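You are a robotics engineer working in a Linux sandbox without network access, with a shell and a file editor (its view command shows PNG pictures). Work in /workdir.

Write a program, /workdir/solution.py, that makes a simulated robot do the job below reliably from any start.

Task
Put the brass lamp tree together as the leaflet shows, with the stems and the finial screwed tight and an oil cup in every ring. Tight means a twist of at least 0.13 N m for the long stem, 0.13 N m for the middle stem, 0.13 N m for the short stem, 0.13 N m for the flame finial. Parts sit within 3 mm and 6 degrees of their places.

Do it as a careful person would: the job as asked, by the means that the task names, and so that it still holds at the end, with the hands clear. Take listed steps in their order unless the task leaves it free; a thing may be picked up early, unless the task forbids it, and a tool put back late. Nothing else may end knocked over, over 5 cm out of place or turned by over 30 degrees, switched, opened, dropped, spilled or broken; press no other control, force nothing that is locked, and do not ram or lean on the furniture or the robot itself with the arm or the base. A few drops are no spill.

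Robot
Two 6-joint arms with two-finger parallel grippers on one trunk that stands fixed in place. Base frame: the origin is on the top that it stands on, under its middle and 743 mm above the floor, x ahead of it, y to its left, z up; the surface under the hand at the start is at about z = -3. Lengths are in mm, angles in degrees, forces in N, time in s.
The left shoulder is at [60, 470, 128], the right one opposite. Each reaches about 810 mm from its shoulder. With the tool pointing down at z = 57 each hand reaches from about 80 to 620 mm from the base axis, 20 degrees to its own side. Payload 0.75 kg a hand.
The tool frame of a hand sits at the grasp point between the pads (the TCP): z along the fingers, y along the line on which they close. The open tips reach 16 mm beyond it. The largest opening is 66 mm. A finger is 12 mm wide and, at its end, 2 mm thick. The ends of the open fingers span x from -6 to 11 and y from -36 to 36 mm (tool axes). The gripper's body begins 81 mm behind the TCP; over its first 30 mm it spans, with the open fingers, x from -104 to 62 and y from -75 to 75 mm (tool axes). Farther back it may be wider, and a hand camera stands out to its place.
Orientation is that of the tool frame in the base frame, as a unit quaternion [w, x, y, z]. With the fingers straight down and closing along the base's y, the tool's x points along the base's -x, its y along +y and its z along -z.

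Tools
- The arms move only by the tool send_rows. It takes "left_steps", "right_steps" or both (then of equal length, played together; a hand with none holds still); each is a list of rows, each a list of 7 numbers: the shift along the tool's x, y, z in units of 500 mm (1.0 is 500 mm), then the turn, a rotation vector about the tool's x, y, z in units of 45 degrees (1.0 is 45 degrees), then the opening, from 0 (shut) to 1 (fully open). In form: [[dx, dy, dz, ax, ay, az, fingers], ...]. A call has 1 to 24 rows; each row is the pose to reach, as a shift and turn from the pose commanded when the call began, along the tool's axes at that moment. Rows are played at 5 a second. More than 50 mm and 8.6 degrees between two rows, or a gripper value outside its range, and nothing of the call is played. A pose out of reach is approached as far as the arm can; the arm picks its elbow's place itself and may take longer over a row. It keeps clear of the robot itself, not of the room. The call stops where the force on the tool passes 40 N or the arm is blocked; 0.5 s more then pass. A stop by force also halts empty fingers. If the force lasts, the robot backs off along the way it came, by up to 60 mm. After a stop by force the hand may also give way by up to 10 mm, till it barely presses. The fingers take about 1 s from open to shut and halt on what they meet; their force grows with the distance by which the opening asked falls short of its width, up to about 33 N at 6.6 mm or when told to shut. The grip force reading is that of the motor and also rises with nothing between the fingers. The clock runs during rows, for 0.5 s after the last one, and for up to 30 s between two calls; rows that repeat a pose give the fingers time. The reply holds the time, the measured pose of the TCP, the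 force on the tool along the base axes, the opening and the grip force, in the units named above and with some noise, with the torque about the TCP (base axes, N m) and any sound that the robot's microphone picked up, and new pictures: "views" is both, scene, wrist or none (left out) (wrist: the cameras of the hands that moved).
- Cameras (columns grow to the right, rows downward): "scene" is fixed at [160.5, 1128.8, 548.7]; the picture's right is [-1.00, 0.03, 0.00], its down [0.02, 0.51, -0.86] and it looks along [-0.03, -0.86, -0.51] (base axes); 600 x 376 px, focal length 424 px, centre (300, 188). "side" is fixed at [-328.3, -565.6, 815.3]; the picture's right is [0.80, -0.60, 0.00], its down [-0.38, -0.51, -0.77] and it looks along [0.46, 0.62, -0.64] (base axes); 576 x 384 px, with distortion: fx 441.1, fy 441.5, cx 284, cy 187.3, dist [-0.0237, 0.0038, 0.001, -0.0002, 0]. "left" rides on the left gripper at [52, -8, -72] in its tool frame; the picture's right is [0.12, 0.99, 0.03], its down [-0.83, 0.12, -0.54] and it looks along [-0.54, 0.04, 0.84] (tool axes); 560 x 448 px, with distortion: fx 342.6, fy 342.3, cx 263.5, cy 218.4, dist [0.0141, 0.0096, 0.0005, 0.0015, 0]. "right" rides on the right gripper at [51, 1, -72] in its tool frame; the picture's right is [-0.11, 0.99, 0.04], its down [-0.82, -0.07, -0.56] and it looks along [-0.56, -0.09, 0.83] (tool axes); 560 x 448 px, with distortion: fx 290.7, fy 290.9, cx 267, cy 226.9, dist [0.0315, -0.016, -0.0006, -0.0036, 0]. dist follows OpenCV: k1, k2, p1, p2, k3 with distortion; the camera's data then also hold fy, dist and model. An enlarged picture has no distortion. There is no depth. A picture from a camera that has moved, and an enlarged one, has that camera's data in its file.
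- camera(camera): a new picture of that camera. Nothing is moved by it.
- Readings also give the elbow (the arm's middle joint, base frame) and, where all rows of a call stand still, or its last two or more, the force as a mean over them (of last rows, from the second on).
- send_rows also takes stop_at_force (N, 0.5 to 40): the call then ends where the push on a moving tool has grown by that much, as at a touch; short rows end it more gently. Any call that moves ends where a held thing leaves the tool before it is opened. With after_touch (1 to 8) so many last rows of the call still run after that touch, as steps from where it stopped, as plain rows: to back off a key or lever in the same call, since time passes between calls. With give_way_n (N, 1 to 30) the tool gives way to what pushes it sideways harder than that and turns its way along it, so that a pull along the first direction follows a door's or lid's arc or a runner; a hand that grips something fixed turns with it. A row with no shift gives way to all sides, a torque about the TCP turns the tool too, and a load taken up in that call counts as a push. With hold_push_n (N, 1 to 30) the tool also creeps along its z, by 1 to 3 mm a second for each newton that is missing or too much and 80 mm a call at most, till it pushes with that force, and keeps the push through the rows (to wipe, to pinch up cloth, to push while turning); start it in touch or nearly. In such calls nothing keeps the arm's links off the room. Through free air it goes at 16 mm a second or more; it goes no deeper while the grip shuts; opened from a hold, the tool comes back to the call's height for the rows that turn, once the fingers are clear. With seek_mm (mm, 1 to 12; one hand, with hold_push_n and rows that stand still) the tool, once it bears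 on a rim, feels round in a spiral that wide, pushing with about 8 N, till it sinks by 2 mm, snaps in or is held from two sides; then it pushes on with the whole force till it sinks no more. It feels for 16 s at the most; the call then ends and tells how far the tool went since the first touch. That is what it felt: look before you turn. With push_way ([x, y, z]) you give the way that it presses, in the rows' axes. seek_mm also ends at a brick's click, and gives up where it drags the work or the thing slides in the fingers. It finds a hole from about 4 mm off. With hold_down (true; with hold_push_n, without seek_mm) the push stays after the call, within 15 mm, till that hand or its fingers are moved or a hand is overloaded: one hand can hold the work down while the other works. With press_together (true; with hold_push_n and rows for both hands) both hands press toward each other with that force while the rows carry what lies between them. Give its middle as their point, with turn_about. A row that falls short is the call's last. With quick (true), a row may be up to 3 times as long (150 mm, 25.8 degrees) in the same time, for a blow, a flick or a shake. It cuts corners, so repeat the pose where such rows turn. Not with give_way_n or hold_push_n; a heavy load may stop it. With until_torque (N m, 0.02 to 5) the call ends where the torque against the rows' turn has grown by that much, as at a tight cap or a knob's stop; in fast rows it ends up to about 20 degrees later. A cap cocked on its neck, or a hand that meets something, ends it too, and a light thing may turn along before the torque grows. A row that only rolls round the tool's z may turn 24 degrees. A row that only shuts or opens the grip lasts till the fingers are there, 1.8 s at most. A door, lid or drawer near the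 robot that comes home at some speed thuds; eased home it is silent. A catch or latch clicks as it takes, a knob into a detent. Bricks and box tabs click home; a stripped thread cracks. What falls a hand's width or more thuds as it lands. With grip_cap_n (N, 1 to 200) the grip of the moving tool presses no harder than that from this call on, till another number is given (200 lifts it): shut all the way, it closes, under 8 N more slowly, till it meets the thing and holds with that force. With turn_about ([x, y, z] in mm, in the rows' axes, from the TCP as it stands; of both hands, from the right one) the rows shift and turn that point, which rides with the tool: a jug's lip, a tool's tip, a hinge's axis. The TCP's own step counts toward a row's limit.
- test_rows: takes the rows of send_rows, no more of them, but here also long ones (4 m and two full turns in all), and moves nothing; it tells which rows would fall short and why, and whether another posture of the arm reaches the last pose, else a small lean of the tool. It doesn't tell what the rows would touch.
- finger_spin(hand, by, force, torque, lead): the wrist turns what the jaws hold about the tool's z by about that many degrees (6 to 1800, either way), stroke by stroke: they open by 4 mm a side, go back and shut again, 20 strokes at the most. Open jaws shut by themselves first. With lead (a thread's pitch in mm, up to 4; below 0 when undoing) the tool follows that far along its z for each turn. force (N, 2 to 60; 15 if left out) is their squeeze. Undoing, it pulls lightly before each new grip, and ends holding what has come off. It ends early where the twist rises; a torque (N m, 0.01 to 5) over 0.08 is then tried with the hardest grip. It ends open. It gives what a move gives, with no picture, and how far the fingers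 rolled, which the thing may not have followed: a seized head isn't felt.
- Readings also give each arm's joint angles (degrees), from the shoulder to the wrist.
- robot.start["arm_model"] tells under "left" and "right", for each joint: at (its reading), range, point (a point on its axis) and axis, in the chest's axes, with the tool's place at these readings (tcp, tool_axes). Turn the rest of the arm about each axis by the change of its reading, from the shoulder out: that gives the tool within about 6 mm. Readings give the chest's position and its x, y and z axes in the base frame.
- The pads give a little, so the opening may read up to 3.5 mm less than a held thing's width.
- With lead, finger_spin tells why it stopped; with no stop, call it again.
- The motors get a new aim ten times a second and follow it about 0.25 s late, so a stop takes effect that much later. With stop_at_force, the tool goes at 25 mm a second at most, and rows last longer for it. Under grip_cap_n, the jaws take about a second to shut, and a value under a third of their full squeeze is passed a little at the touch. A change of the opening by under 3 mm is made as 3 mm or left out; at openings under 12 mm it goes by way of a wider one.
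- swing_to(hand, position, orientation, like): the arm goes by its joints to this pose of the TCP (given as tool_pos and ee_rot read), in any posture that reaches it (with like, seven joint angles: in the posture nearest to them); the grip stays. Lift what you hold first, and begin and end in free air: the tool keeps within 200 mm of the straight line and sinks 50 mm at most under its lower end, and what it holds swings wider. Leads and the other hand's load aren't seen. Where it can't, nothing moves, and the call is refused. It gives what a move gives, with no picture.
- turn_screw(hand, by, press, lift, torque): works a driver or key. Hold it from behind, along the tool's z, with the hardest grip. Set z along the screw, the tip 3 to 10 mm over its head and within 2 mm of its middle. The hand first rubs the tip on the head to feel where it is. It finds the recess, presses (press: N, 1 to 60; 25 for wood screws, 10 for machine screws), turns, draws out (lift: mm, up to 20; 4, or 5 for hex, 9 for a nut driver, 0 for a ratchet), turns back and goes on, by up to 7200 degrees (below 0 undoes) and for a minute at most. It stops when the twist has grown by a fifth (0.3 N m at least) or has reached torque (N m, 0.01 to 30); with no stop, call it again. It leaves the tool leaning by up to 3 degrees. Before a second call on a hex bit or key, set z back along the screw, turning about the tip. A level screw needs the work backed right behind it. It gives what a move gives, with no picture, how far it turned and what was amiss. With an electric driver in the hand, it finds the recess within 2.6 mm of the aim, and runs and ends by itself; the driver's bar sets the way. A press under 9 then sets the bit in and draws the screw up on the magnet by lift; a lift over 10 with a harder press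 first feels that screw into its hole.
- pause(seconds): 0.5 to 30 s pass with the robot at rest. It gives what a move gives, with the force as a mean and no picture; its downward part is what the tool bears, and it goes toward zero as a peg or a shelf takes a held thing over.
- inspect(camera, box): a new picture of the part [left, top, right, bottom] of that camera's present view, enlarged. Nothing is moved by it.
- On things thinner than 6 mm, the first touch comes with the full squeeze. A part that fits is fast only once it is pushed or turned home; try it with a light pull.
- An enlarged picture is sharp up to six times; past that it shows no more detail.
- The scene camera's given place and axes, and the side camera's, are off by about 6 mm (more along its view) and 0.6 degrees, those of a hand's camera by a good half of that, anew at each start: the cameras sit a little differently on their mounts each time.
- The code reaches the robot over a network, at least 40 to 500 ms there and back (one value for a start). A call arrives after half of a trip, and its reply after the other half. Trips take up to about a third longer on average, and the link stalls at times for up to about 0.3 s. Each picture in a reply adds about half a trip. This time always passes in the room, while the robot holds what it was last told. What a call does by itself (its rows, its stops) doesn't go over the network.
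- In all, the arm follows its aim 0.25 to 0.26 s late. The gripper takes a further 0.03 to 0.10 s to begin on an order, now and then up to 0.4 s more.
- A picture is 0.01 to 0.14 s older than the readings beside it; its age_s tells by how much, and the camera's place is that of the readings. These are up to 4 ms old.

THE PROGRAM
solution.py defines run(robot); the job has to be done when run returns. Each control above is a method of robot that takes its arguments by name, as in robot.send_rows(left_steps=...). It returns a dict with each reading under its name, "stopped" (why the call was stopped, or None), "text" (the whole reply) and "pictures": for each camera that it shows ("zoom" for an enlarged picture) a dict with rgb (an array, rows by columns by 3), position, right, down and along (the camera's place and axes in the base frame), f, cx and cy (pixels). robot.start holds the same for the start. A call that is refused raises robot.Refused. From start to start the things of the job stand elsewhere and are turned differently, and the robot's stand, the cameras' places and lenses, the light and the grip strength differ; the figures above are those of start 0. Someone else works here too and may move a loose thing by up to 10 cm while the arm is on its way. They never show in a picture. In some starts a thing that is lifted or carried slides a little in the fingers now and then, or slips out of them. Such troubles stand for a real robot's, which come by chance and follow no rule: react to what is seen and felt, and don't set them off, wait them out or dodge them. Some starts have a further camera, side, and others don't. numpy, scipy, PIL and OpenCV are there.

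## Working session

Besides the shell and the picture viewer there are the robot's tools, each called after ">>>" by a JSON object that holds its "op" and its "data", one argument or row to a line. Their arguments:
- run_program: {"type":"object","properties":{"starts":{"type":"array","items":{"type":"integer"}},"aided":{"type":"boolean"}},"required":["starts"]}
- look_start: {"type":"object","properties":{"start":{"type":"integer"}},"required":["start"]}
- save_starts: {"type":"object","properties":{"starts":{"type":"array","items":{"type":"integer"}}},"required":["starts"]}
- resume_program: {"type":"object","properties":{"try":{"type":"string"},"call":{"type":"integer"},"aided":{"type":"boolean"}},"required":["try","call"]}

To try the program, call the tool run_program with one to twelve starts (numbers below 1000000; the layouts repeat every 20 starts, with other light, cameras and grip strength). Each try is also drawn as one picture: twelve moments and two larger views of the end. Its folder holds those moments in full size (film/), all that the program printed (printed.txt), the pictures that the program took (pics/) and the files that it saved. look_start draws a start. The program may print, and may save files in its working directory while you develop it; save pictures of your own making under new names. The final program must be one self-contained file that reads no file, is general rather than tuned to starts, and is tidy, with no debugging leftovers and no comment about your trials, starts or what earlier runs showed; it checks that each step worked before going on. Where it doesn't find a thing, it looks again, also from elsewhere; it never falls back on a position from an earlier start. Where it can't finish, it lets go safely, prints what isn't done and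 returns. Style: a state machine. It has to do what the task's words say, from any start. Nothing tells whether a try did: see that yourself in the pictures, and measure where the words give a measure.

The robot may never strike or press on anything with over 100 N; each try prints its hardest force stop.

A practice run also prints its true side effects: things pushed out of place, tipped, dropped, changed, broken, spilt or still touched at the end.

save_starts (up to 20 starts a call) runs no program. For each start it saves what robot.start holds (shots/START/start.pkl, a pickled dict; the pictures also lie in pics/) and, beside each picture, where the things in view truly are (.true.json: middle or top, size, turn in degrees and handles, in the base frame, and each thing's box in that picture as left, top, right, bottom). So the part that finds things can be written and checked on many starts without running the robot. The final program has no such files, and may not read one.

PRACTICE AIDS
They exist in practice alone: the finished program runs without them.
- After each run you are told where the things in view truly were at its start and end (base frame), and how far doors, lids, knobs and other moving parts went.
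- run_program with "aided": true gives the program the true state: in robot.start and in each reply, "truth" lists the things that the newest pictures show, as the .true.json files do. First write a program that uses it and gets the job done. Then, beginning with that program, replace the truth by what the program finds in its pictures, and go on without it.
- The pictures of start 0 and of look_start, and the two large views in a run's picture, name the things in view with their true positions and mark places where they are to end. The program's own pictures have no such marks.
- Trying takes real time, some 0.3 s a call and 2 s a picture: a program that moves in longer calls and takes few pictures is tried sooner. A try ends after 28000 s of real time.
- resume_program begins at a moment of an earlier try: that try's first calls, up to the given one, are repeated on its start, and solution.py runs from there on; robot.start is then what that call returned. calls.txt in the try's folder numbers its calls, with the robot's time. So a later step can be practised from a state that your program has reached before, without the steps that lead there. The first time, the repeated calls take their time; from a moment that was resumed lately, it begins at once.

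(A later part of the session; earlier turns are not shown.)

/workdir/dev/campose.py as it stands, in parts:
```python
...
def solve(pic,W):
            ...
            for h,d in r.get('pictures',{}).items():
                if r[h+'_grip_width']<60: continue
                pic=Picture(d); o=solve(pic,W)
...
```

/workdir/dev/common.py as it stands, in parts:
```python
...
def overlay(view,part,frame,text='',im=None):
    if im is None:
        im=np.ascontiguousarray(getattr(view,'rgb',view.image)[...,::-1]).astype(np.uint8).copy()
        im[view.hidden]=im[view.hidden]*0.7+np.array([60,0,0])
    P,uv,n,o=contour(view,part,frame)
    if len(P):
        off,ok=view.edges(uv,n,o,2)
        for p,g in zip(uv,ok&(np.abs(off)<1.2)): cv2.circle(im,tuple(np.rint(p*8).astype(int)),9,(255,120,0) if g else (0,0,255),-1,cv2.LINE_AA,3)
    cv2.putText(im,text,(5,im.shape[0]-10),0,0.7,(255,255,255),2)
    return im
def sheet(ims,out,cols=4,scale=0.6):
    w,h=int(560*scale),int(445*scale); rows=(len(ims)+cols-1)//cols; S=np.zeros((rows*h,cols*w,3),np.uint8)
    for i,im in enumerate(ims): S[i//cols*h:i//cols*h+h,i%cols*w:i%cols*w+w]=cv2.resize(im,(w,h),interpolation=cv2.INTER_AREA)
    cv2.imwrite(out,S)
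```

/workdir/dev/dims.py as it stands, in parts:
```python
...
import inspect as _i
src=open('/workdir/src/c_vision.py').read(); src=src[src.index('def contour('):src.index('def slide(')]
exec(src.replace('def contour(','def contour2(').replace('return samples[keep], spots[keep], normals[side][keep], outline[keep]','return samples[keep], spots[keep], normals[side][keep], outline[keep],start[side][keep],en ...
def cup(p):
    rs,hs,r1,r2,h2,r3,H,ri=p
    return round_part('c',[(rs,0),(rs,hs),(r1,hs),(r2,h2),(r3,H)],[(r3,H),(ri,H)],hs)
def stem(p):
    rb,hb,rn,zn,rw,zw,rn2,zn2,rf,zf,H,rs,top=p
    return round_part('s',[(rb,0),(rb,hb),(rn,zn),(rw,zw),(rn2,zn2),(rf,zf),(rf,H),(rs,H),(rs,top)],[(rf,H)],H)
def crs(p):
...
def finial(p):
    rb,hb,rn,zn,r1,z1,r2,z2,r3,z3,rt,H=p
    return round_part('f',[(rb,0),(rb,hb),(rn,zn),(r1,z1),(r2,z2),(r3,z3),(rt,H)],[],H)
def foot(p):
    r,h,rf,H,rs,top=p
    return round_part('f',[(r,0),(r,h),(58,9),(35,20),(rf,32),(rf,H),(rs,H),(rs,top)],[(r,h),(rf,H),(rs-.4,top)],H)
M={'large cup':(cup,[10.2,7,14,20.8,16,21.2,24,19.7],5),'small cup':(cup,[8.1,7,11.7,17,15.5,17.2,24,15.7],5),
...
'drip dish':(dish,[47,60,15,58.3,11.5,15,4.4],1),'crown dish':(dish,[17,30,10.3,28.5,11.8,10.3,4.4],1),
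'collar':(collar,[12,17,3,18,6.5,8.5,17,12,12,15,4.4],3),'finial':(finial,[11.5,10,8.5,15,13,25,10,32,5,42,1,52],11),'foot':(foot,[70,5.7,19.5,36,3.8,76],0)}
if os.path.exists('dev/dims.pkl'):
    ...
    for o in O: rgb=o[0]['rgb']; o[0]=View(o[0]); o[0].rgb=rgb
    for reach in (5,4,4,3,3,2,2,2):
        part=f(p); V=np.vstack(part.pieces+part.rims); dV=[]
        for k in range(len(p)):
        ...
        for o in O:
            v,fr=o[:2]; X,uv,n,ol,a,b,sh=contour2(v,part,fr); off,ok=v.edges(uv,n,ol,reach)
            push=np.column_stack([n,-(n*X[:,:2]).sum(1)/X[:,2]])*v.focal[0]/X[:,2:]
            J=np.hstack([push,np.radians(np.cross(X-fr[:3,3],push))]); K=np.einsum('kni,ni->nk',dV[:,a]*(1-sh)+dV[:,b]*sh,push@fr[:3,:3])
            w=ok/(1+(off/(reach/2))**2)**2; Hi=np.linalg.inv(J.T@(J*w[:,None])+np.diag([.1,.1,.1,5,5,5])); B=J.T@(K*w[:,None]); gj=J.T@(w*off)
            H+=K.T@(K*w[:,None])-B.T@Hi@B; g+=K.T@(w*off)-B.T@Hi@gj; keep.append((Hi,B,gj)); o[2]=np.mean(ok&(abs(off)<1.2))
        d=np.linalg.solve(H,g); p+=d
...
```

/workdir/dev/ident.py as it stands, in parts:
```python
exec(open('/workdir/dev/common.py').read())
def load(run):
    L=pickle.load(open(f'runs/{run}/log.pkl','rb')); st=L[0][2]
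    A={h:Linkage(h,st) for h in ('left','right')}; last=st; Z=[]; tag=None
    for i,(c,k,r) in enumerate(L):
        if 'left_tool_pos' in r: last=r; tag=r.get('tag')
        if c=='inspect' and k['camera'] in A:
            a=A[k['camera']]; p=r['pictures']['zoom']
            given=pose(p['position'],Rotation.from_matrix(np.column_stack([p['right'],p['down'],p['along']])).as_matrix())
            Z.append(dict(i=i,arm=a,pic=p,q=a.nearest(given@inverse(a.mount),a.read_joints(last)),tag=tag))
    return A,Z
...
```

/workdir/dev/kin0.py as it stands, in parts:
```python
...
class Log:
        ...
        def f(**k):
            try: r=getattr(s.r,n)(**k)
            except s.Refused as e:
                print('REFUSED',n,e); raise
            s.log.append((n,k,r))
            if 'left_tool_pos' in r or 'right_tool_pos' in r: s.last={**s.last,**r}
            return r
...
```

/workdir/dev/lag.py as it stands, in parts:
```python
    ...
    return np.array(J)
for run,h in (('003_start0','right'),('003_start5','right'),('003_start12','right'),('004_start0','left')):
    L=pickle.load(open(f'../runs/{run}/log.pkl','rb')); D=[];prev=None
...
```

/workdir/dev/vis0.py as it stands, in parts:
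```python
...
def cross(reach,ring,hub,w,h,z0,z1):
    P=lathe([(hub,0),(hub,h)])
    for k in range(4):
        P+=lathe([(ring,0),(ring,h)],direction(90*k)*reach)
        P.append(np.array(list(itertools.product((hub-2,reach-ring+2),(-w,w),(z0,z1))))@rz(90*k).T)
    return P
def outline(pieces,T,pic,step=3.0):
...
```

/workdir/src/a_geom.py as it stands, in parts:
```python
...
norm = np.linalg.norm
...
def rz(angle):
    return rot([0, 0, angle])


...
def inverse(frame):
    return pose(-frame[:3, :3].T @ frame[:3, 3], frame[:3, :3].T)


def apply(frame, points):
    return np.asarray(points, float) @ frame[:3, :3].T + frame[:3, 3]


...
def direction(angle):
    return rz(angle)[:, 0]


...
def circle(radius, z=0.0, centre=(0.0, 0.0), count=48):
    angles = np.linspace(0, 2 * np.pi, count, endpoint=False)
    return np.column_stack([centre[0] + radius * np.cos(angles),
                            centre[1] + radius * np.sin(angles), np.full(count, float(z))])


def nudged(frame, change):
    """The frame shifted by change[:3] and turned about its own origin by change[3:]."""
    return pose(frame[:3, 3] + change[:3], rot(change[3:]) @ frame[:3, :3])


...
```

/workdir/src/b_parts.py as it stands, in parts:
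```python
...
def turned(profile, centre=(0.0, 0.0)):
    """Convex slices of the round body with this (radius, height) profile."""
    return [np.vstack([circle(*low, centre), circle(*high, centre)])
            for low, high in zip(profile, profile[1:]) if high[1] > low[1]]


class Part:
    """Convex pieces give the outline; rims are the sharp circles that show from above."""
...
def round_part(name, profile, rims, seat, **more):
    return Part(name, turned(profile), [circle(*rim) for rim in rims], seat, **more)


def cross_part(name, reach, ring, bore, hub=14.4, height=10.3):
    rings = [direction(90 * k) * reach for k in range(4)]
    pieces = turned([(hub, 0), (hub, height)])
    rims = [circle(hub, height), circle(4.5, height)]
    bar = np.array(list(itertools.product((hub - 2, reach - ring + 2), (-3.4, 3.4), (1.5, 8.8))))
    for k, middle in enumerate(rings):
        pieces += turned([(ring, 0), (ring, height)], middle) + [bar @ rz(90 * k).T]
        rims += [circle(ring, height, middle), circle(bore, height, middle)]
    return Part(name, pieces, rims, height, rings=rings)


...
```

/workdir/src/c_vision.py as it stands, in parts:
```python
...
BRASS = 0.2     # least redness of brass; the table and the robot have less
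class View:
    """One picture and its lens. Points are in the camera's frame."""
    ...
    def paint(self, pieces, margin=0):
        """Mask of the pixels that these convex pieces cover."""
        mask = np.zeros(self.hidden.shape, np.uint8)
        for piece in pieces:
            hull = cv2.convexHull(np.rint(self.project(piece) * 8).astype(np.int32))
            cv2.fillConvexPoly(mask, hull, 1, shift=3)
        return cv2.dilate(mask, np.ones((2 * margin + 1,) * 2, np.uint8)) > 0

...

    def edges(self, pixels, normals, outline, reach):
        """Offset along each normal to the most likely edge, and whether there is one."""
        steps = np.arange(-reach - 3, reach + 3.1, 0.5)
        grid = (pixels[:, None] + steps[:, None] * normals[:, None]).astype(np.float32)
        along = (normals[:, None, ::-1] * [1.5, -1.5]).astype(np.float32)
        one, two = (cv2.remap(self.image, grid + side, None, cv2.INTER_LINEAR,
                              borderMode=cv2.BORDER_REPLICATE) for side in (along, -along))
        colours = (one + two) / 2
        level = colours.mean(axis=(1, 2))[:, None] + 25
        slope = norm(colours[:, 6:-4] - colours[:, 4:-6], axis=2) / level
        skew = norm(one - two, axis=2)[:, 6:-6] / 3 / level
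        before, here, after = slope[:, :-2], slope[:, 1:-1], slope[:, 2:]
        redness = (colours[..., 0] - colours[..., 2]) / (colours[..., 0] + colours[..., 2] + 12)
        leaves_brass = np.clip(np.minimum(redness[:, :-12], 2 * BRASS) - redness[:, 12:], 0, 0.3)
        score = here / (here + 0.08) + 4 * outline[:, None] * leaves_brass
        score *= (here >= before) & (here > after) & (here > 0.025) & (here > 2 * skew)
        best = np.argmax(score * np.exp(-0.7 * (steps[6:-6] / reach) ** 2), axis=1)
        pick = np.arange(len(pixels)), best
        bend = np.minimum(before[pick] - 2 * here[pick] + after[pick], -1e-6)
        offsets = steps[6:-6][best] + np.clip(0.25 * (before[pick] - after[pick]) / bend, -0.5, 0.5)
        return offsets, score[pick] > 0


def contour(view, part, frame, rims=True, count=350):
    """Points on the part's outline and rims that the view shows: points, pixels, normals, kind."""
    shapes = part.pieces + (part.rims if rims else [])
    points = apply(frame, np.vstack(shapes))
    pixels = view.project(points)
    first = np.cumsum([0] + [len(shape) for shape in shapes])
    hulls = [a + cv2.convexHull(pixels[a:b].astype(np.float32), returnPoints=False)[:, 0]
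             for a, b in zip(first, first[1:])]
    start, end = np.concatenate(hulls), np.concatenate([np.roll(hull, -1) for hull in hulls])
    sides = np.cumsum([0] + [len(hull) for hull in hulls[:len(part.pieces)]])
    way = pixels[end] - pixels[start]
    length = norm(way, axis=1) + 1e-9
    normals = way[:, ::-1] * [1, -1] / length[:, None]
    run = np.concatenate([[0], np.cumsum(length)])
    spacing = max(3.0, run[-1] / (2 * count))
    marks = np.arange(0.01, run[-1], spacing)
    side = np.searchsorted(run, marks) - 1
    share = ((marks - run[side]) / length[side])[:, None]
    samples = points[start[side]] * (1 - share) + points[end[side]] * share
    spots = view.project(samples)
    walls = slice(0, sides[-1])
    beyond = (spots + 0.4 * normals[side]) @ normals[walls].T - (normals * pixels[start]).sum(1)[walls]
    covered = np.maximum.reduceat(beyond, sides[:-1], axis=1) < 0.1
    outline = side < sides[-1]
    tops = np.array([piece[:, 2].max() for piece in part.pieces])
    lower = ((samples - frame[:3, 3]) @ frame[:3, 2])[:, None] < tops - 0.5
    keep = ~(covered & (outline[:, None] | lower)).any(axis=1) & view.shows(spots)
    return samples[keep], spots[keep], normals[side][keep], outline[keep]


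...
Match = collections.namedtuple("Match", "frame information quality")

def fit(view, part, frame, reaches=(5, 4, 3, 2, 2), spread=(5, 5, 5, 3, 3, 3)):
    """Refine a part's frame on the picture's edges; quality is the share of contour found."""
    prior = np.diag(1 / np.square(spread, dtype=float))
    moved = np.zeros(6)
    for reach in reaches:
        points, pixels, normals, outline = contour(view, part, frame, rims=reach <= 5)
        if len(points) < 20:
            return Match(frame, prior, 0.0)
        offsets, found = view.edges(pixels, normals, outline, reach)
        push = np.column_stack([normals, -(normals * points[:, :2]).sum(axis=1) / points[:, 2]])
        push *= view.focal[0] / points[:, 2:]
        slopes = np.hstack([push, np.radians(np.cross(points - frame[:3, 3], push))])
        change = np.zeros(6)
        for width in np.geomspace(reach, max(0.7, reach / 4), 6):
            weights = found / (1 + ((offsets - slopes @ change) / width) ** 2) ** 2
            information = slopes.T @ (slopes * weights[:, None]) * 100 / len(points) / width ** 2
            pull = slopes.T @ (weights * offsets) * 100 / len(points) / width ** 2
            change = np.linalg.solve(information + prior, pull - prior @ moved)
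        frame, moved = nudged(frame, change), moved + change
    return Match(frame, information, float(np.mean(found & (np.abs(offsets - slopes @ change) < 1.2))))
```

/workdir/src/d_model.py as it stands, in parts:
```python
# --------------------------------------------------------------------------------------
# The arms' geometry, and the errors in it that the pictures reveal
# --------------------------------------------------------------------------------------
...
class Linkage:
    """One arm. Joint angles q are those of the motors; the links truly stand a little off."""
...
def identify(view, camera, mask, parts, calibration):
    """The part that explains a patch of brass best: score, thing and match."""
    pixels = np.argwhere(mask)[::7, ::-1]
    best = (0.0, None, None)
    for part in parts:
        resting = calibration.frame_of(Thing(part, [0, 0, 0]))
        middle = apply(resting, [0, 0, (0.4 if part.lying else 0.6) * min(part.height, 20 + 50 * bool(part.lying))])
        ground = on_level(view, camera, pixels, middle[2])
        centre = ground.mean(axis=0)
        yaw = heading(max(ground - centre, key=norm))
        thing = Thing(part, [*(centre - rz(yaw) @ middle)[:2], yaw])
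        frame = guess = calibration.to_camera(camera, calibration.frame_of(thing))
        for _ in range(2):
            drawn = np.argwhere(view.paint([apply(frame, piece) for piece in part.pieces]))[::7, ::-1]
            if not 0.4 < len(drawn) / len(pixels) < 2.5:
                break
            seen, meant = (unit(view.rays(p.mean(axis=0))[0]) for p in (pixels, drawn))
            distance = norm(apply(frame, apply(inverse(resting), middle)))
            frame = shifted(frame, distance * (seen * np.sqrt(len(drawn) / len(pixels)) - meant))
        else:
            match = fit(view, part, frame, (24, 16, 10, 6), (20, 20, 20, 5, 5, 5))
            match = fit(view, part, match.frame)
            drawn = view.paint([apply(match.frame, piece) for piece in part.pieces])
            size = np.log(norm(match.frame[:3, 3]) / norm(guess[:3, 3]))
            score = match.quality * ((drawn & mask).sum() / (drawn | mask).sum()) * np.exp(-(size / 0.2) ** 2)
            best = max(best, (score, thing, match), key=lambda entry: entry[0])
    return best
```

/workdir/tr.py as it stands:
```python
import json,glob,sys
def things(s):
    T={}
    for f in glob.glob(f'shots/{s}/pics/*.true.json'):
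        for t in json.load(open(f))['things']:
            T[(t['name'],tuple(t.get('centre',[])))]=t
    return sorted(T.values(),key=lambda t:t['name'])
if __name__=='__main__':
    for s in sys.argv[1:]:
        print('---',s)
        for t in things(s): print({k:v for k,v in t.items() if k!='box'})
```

View /workdir/pics/dims.png

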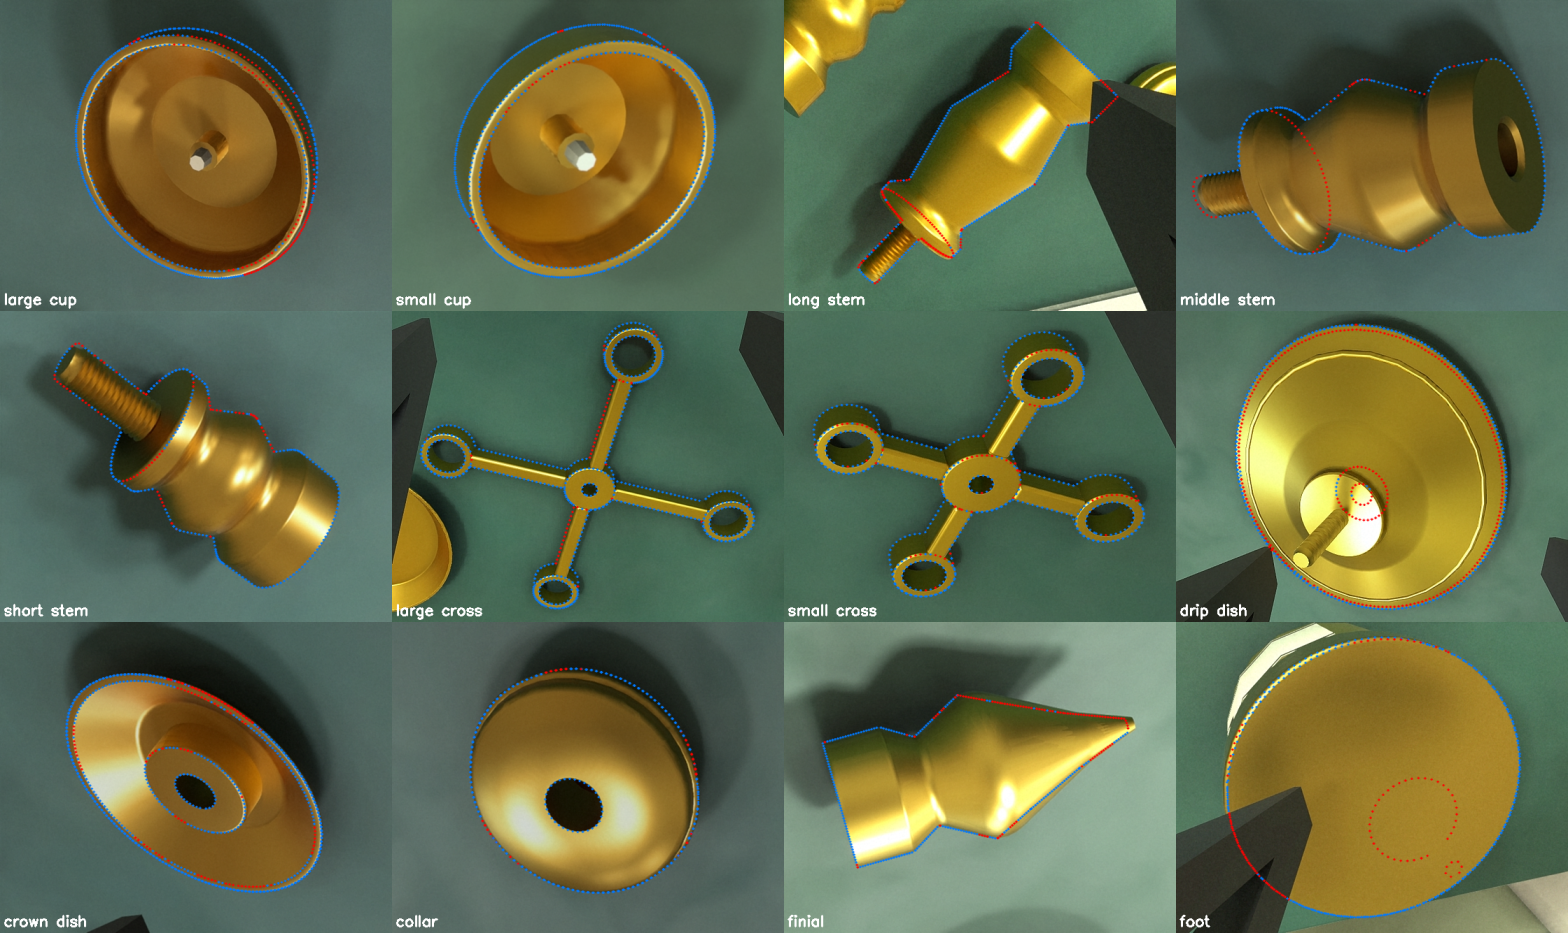

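```bash
cd /workdir && python3 - <<'EOF'
s=open('src/c_vision.py').read()
a=s.index('    def edges('); b=s.index('def contour(')
s=s[:a]+'''    def edges(self, pixels, normals, outline, reach):
        """All edges that cross the normals: whose normal, how far along it, and how clear."""
        steps = np.arange(-reach - 3, reach + 3.1, 0.5)
        grid = (pixels[:, None] + steps[:, None] * normals[:, None]).astype(np.float32)
        along = (normals[:, None, ::-1] * [1.5, -1.5]).astype(np.float32)
        one, two = (cv2.remap(self.image, grid + side, None, cv2.INTER_LINEAR,
                              borderMode=cv2.BORDER_REPLICATE) for side in (along, -along))
        colours = (one + two) / 2
        level = colours.mean(axis=2)[:, 5:-5] + 25
        slope = norm(colours[:, 6:-4] - colours[:, 4:-6], axis=2)
        skew = norm(one - two, axis=2)[:, 6:-6] / 3
        before, here, after = slope[:, :-2], slope[:, 1:-1], slope[:, 2:]
        contrast = here / level[:, 1:-1]
        peaks = np.nonzero((here >= before) & (here > after) & (contrast > 0.03) & (here > 2 * skew))
        redness = (colours[..., 0] - colours[..., 2]) / (colours[..., 0] + colours[..., 2] + 12)
        leaves_brass = np.clip(np.minimum(redness[:, :-12], 1.5 * BRASS) - redness[:, 12:], 0, 0.25)
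        strengths = (contrast / (contrast + 0.08) + 3 * outline[:, None] * leaves_brass)[peaks]
        fine = 0.25 * (before - after)[peaks] / (before - 2 * here + after)[peaks]
        return peaks[0], steps[6:-6][peaks[1]] + fine, strengths


'''+s[b:]
s=s.replace('''def contour(view, part, frame, rims=True, count=350):
    """Points on the part's outline and rims that the view shows: points, pixels, normals, kind."""
    shapes = part.pieces + (part.rims if rims else [])
''','''def contour(view, part, frame, count=300):
    """What shows of a part's outline and rims: points, pixels, normals and rim numbers (0: outline)."""
    shapes = part.pieces + [rim for rim in part.rims if rim[0, 2] < inverse(frame)[2, 3]]
''')
s=s.replace('''    sides = np.cumsum([0] + [len(hull) for hull in hulls[:len(part.pieces)]])
''','''    bounds = np.cumsum([0] + [len(hull) for hull in hulls])
    sides = bounds[:len(part.pieces) + 1]
''')
s=s.replace('''    outline = side < sides[-1]
''','''    rim = np.searchsorted(bounds[len(part.pieces):], side, side="right")
''').replace('(outline[:, None] | lower)','((rim == 0)[:, None] | lower)').replace('normals[side][keep], outline[keep]','normals[side][keep], rim[keep]')
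a=s.index('def fit(')
s=s[:a]+'''def fit(view, part, frame, reaches=(14, 8, 3), spread=(5, 5, 5, 3, 3, 3)):
    """Refine a part's frame on the picture's edges; quality is the share of its contour found."""
    prior = np.diag(1 / np.square(spread, dtype=float))
    dice = np.random.default_rng(0)
    moved = np.zeros(6)
    for reach in reaches:
        points, pixels, normals, rim = contour(view, part, frame)
        rows, offsets, strengths = view.edges(pixels, normals, rim == 0, reach) if len(points) else ((),) * 3
        if len(rows) < 20:
            return Match(frame, prior, 0.0)
        push = np.column_stack([normals, -(normals * points[:, :2]).sum(axis=1) / points[:, 2]])
        push *= view.focal[0] / points[:, 2:]
        slopes = np.hstack([push, np.radians(np.cross(points - frame[:3, 3], push))])[rows]
        shares = np.bincount(rim)[rim] ** -0.5
        shares /= shares.sum()
        votes, width = 100 * strengths * shares[rows], 0.9 + reach / 12
        picks = dice.choice(len(rows), (800, 6), p=votes / votes.sum())
        drawn = slopes[picks].transpose(0, 2, 1)
        changes = np.linalg.solve(drawn @ slopes[picks] + prior,
                                  drawn @ offsets[picks][..., None] - (prior @ moved)[:, None])[..., 0]
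        changes[0] = 0
        scores = np.exp(-((changes @ slopes.T - offsets) / width).clip(-4, 4) ** 2 / 2) @ votes
        change = changes[np.argmax(scores - (changes + moved) ** 2 @ prior.diagonal() / 2)]
        for _ in range(5):
            weights = votes * np.exp(-((offsets - slopes @ change) / width) ** 2 / 2) / width ** 2
            information = slopes.T @ (slopes * weights[:, None])
            change = np.linalg.solve(information + prior, slopes.T @ (weights * offsets) - prior @ moved)
        frame, moved = nudged(frame, change), moved + change
    found = np.unique(rows[np.abs(offsets - slopes @ change) < 1.3])
    return Match(frame, information, float(shares[found].sum()))


'''
open('src/c_vision.py','w').write(s)
s=open('src/d_model.py').read()
s=s.replace("match = fit(view, part, frame, (24, 16, 10, 6), (20, 20, 20, 5, 5, 5))\n            match = fit(view, part, match.frame)\n","match = fit(view, part, frame, (36, 20, 14, 8, 3), (20, 20, 20, 5, 5, 5))\n")
open('src/d_model.py','w').write(s)
s=open('dev/common.py').read()
s=s.replace("off,ok=view.edges(uv,n,o,2)\n","r,off,st=view.edges(uv,n,o==0,2); ok=np.isin(np.arange(len(uv)),r[abs(off)<1.3])\n").replace("ok&(np.abs(off)<1.2)","ok")
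open('dev/common.py','w').write(s)
s=open('dev/dims.py').read()
s=s.replace("normals[side][keep], outline[keep]","normals[side][keep], rim[keep]")
s=s.replace("off,ok=v.edges(uv,n,ol,reach)\n","r,off,ok=v.edges(uv,n,ol==0,reach); N=len(X); X,n,a,b,sh=X[r],n[r],a[r],b[r],sh[r]\n")
s=s.replace("w=ok/(1+(off/(reach/2))**2)**2;","w=ok*np.exp(-(off/(reach/2.5))**2/2);").replace("o[2]=np.mean(ok&(abs(off)<1.2))","o[2]=len(set(r[abs(off)<1.3]))/N")
s=s.replace("    for reach in (5,4,4,3,3,2,2,2):\n        part=f(p);","""    for o in O: m=fit(o[0],f(p),o[1],(14,14,8,3)); o[1]=m.frame; o[2]=m.quality
    O=[o for o in O if o[2]>0.85*max(o[2] for o in O)]
    for reach in ((12,12,8,8,5,5,4,3,3) if name=='finial' or 'stem' in name else (5,4,4,3,3,3,2.5,2.5)):
        part=f(p);""")
s=s.replace("'finial':(finial,[11.5,10,8.5,15,13,25,10,32,5,42,1,52],11)","'finial':(finial,[11.3,10,8,14.5,8,17,13,25,10.5,32,5.3,42,1,52],13)")
s=s.replace("rb,hb,rn,zn,r1,z1,r2,z2,r3,z3,rt,H=p","rb,hb,rn,zn,rm,zm,r1,z1,r2,z2,r3,z3,rt,H=p").replace("(rn,zn),(r1,z1),(r2,z2),(r3,z3)","(rn,zn),(rm,zm),(r1,z1),(r2,z2),(r3,z3)")
open('dev/dims.py','w').write(s)
EOF
python3 dev/dims.py >/dev/null; python3 dev/dims.py
```

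```text
large cup [ 9.96  7.   14.   20.81 16.03 21.2  23.79 19.81] [0.99]
small cup [ 7.97  7.01 11.75 17.17 14.67 17.2  24.22 15.71] [0.97 0.96 0.89 0.96 0.98 0.97 0.96 0.94 0.88]
long stem [15.84  9.59 11.76 15.1  16.73 34.28 10.79 59.   14.73 63.96 67.99  4.04 89.  ] [0.94 0.92 0.97]
middle stem [14.76  9.55 10.72 14.76 15.48 28.74  9.59 46.57 13.66 51.02 54.94  4.09 76.  ] [0.87 0.82 0.91 0.87 0.9  0.87 0.89 0.81 0.89 0.88]
short stem [13.97  9.72 10.44 14.14 13.75 22.98  9.19 32.45 12.77 36.54 40.68  4.18 62.  ] [0.81 0.85 0.89 0.82]
large cross [85.   14.58 10.93 14.58 10.73  4.5   3.83  1.31  9.99] [0.93 0.91 0.96]
small cross [53.   12.38  8.74 14.44 10.77  4.47  3.87  1.54  9.92] [0.9  0.88 0.87 0.91 0.88 0.85 0.84 0.8  0.79]
drip dish [47.   60.   14.94 58.59 11.75 15.06  4.66] [0.95 0.95 0.92]
crown dish [16.85 30.   10.16 28.39 11.82 10.26  4.76] [0.94 0.93 0.93 0.84 0.81 0.95]Traceback (most recent call last):
  File "/workdir/dev/dims.py", line 55, in <module>
    e=p.copy(); e[k]+=.01; P=f(e); dV.append((np.vstack(P.pieces+P.rims)-V)/.01)
                                              ~~~~~~~~~~~~~~~~~~~~~~~~~~^~
ValueError: operands could not be broadcast together with shapes (432,3) (528,3) 
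Traceback (most recent call last):
  File "/workdir/dev/dims.py", line 55, in <module>
    e=p.copy(); e[k]+=.01; P=f(e); dV.append((np.vstack(P.pieces+P.rims)-V)/.01)
                                              ~~~~~~~~~~~~~~~~~~~~~~~~~~^~
ValueError: operands could not be broadcast together with shapes (432,3) (528,3) 
```

```bash
cd /workdir && sed -i 's/^def cup(p):/def turned(profile,centre=(0.,0.)): return [np.vstack([circle(*a,centre),circle(*b,centre)]) for a,b in zip(profile,profile[1:]) if a[1]!=b[1]]\ndef cup(p):/' dev/dims.py && sed -i 's/(rs,H),(rs,top)\],\[(rf,H)\],H)/(rs,H),(rs,top-1.3),(rs-1.3,top)],[(rf,H)],H)/; s/(rs,H),(rs,top)\],\[(r,h),(rf,H),(rs-.4,top)\]/(rs,H),(rs,top-1.3),(rs-1.3,top)],[(r,h),(rf,H)]/' dev/dims.py && python3 dev/dims.py >/dev/null; python3 dev/dims.py; python3 - <<'EOF'
import numpy as np
from tr import things
D={}
for s in range(20):
    for t in things(s):
        for k in range(3): D.setdefault((t['name'],k),{})[s]=t['size'][k]
sc=np.array([D[('large lamp cross',0)].get(s,190)/199 for s in range(20)])
for _ in range(20):
    N={k:sum(v[s]*sc[s] for s in v)/sum(sc[s]**2 for s in v) for k,v in D.items()}
    sc=np.array([sum(v[s]*N[k] for k,v in D.items() if s in v)/sum(N[k]**2 for k,v in D.items() if s in v) for s in range(20)])
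    sc*=N[('lamp foot',0)]/140
print(sc.round(3))
for n in sorted({k[0] for k in D}): print(n,[round(float(N[n,k]),2) for k in range(3)],[round(float(max(abs(D[n,k][s]-N[n,k]*sc[s]) for s in D[n,k])),2) for k in range(3)])
EOF
```

```text
large cup [ 9.96  7.   14.   20.81 16.06 21.2  23.76 19.81] [0.98]
small cup [ 8.07  6.91 11.9  17.16 14.54 17.2  24.13 15.71] [0.98 0.96 0.88 0.96 0.97 0.97 0.96 0.95 0.88 0.86]
long stem [15.77  9.61 11.73 14.93 16.67 34.11 10.62 59.01 14.62 63.41 67.57  3.96 89.  ] [0.86 0.95 0.9  0.94]
middle stem [14.66  9.5  10.63 14.73 15.39 28.54  9.59 46.34 13.6  50.8  54.65  4.1  76.  ] [0.96 0.85 0.95 0.86 0.81 0.91 0.85 0.87]
short stem [13.82  9.61 10.28 14.14 13.58 22.7   8.85 32.55 12.61 36.11 40.27  4.13 62.  ] [0.81 0.83 0.89 0.73 0.82]
large cross [85.   14.57 10.93 14.57 10.82  4.5   3.75  1.24 10.21] [0.94 0.91 0.95]
small cross [53.   12.38  8.74 14.43 10.78  4.47  3.85  1.53  9.95] [0.89 0.87 0.87 0.91 0.87 0.84 0.85 0.8  0.79]
drip dish [47.   60.   14.95 58.59 11.75 15.05  4.66] [0.95 0.94 0.92]
crown dish [16.85 30.   10.16 28.39 11.82 10.26  4.76] [0.94 0.93 0.93 0.82 0.81 0.96]
collar [11.42 16.99  3.23 18.    7.65  7.65 17.03 11.08 10.82 14.36  4.41] [0.93 0.94 0.94 0.93 0.89 0.91 0.89 0.9 ]
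finial [11.    9.98  7.94 15.07  8.4  16.36 13.04 24.99 11.04 30.76  4.75 42.36  1.02 52.  ] [0.85 0.88 0.91]
foot [70.    6.86 20.07 35.24  4.12 75.69] [0.98]
[0.991 0.961 0.983 0.877 0.919 0.999 1.02  0.979 0.949 0.987 0.974 0.889
 0.928 0.987 0.964 0.974 0.999 0.879 0.901 0.885]
crown dish [59.39, 59.39, 10.45] [0.5, 0.5, 0.59]
drip dish [119.83, 119.83, 14.86] [0.53, 0.53, 0.47]
lamp collar [36.08, 36.08, 14.86] [0.5, 0.5, 0.47]
lamp foot [140.0, 140.0, 76.3] [0.51, 0.51, 0.51]
large lamp cross [199.29, 199.29, 10.45] [0.53, 0.53, 0.59]
large oil cup [44.95, 42.85, 26.47] [0.5, 0.6, 0.56]
long stem [33.92, 33.92, 89.07] [0.49, 0.49, 0.62]
middle stem [31.72, 31.72, 76.3] [0.53, 0.53, 0.51]
small lamp cross [131.44, 131.44, 10.45] [0.49, 0.49, 0.59]
small oil cup [36.08, 34.29, 26.47] [0.5, 0.48, 0.56]
```

View /workdir/pics/dims.png

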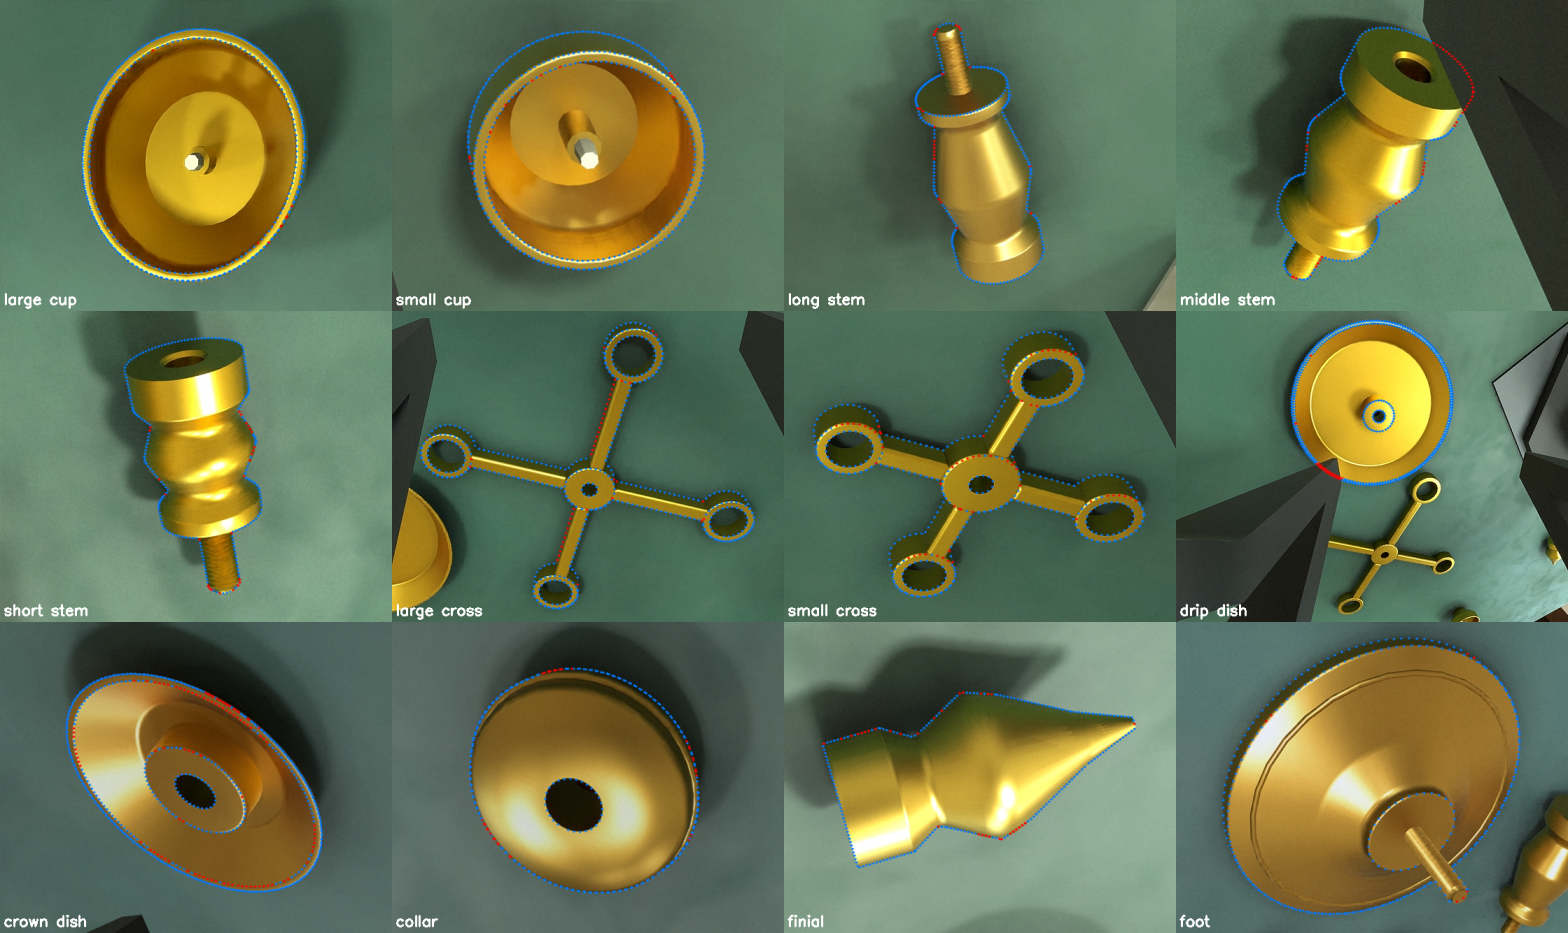

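```bash
cd /workdir && python3 - <<'EOF'
s=open('src/b_parts.py').read()
a=s.index('def cross_part('); b=s.index('KIT = ')
s=s[:a]+'''def cross_part(name, reach, ring, bore, hub=14.5, height=10.6):
    rings = [direction(90 * k) * reach for k in range(4)]
    pieces = turned([(hub, 0), (hub, height)])
    rims = [circle(hub, height), circle(4.5, height)]
    bar = np.array([(x, side * y, z) for x in (hub - 2, reach - ring + 2) for side in (-1, 1)
                    for y, z in ((2.4, 0.2), (3.8, 1.6), (3.8, 9), (2.4, 10.4))])
    for k, middle in enumerate(rings):
        pieces += turned([(ring, 0), (ring, height)], middle) + [bar @ rz(90 * k).T]
        rims += [circle(ring, height, middle), circle(bore, height, middle)]
    return Part(name, pieces, rims, height, rings=rings)


def studded_part(name, profile, top, rims=(), **more):
    seat = profile[-1][1]
    stud = [(4.1, seat), (4.1, top - 1.3), (2.8, top)]
    return round_part(name, profile + stud, [profile[-1], *rims], seat, **more)


FOOT = studded_part("foot", [(70, 0), (70, 6.8), (58, 9), (35, 20), (20, 32), (20, 35.4)], 76, [(70, 6.8)])
DISH = round_part("drip dish", [(47, 0), (60, 15)], [(60, 15), (58.6, 15), (11.75, 15), (4.65, 15)], 15)
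COLLAR = round_part("collar", [(11.4, 0), (17, 3.3), (18, 7.5), (17, 11.3), (10.9, 14.6)], [(4.4, 14.6)], 14.7)
CROWN = round_part("crown dish", [(16.7, 0), (29.7, 10.2)],
                   [(29.7, 10.2), (28.1, 10.2), (11.7, 10.3), (4.7, 10.3)], 10.3)
LARGE_CROSS = cross_part("large cross", 85, 14.6, 10.9)
SMALL_CROSS = cross_part("small cross", 53.2, 12.45, 8.75)
LARGE_CUP = round_part("large cup", [(10.2, 0), (10.2, 7), (14, 7), (21.4, 15), (21.4, 24.1)],
                       [(21.4, 24.1), (19.9, 24.1)], 7, count=4)
SMALL_CUP = round_part("small cup", [(8.1, 0), (8.1, 7), (11.9, 7), (17.15, 14.5), (17.15, 24.1)],
                       [(17.15, 24.1), (15.65, 24.1)], 7, count=4)
LONG_STEM = studded_part("long stem", [(15.8, 0), (15.8, 9.6), (11.7, 14.9), (16.7, 34.1), (10.6, 59),
                                       (14.6, 63.4), (14.6, 67.6)], 89, lying=94)
MIDDLE_STEM = studded_part("middle stem", [(14.7, 0), (14.7, 9.6), (10.7, 14.8), (15.5, 28.6), (9.6, 46.5),
                                           (13.6, 51), (13.6, 54.9)], 76.3, lying=95)
SHORT_STEM = studded_part("short stem", [(13.8, 0), (13.8, 9.6), (10.3, 14.1), (13.6, 22.7), (8.9, 32.5),
                                         (12.6, 36.1), (12.6, 40.3)], 62, lying=92)
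FINIAL = round_part("finial", [(11, 0), (11, 10), (8, 15.5), (13, 25), (11, 30.8), (4.75, 42.4), (1, 52)],
                    [], 52, lying=85)
'''+s[b:]
s+='''def fingers(opening):
    """The two fingers as convex pieces in the tool's frame."""
    corners = [(x, y, z) for z, back, front, thick in ((16, -2.5, 7.5, 2), (-45, -22, 26, 20))
               for x in (back, front) for y in (opening / 2, opening / 2 + thick)]
    return [np.array(corners) * [1, side, 1] for side in (-1, 1)]


'''
open('src/b_parts.py','w').write(s)
EOF
cat > dev/fing.py <<'EOF'
exec(open('/workdir/dev/common.py').read())
ims=[]
for run in ('003_start0','003_start12','003_start5'):
    L=pickle.load(open(f'runs/{run}/log.pkl','rb')); st=L[0][2]; A={h:Linkage(h,st) for h in ('left','right')}; seen=set()
    for c,k,r in L:
        for h in A:
            if h in r.get('pictures',{}) and h+'_grip_width' in r:
                w=r[h+'_grip_width']; key=(h,round(w/30))
                if key in seen or (key[1]==0): continue
                seen.add(key); v=View(r['pictures'][h]); im=np.clip(r['pictures'][h]['rgb'][...,::-1]*1.7,0,255).astype(np.uint8).copy()
                m=v.paint([apply(inverse(A[h].eye()),p) for p in fingers(w)])
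                cv2.drawContours(im,cv2.findContours(m.astype(np.uint8),0,1)[0],-1,(0,0,255),1); cv2.putText(im,f'{h} {w}',(5,25),0,.8,(255,255,255),2); ims.append(im)
sheet(ims[:12],'pics/f.png',4,0.65)
EOF
python3 dev/fing.py
```

```text
(no output)
```

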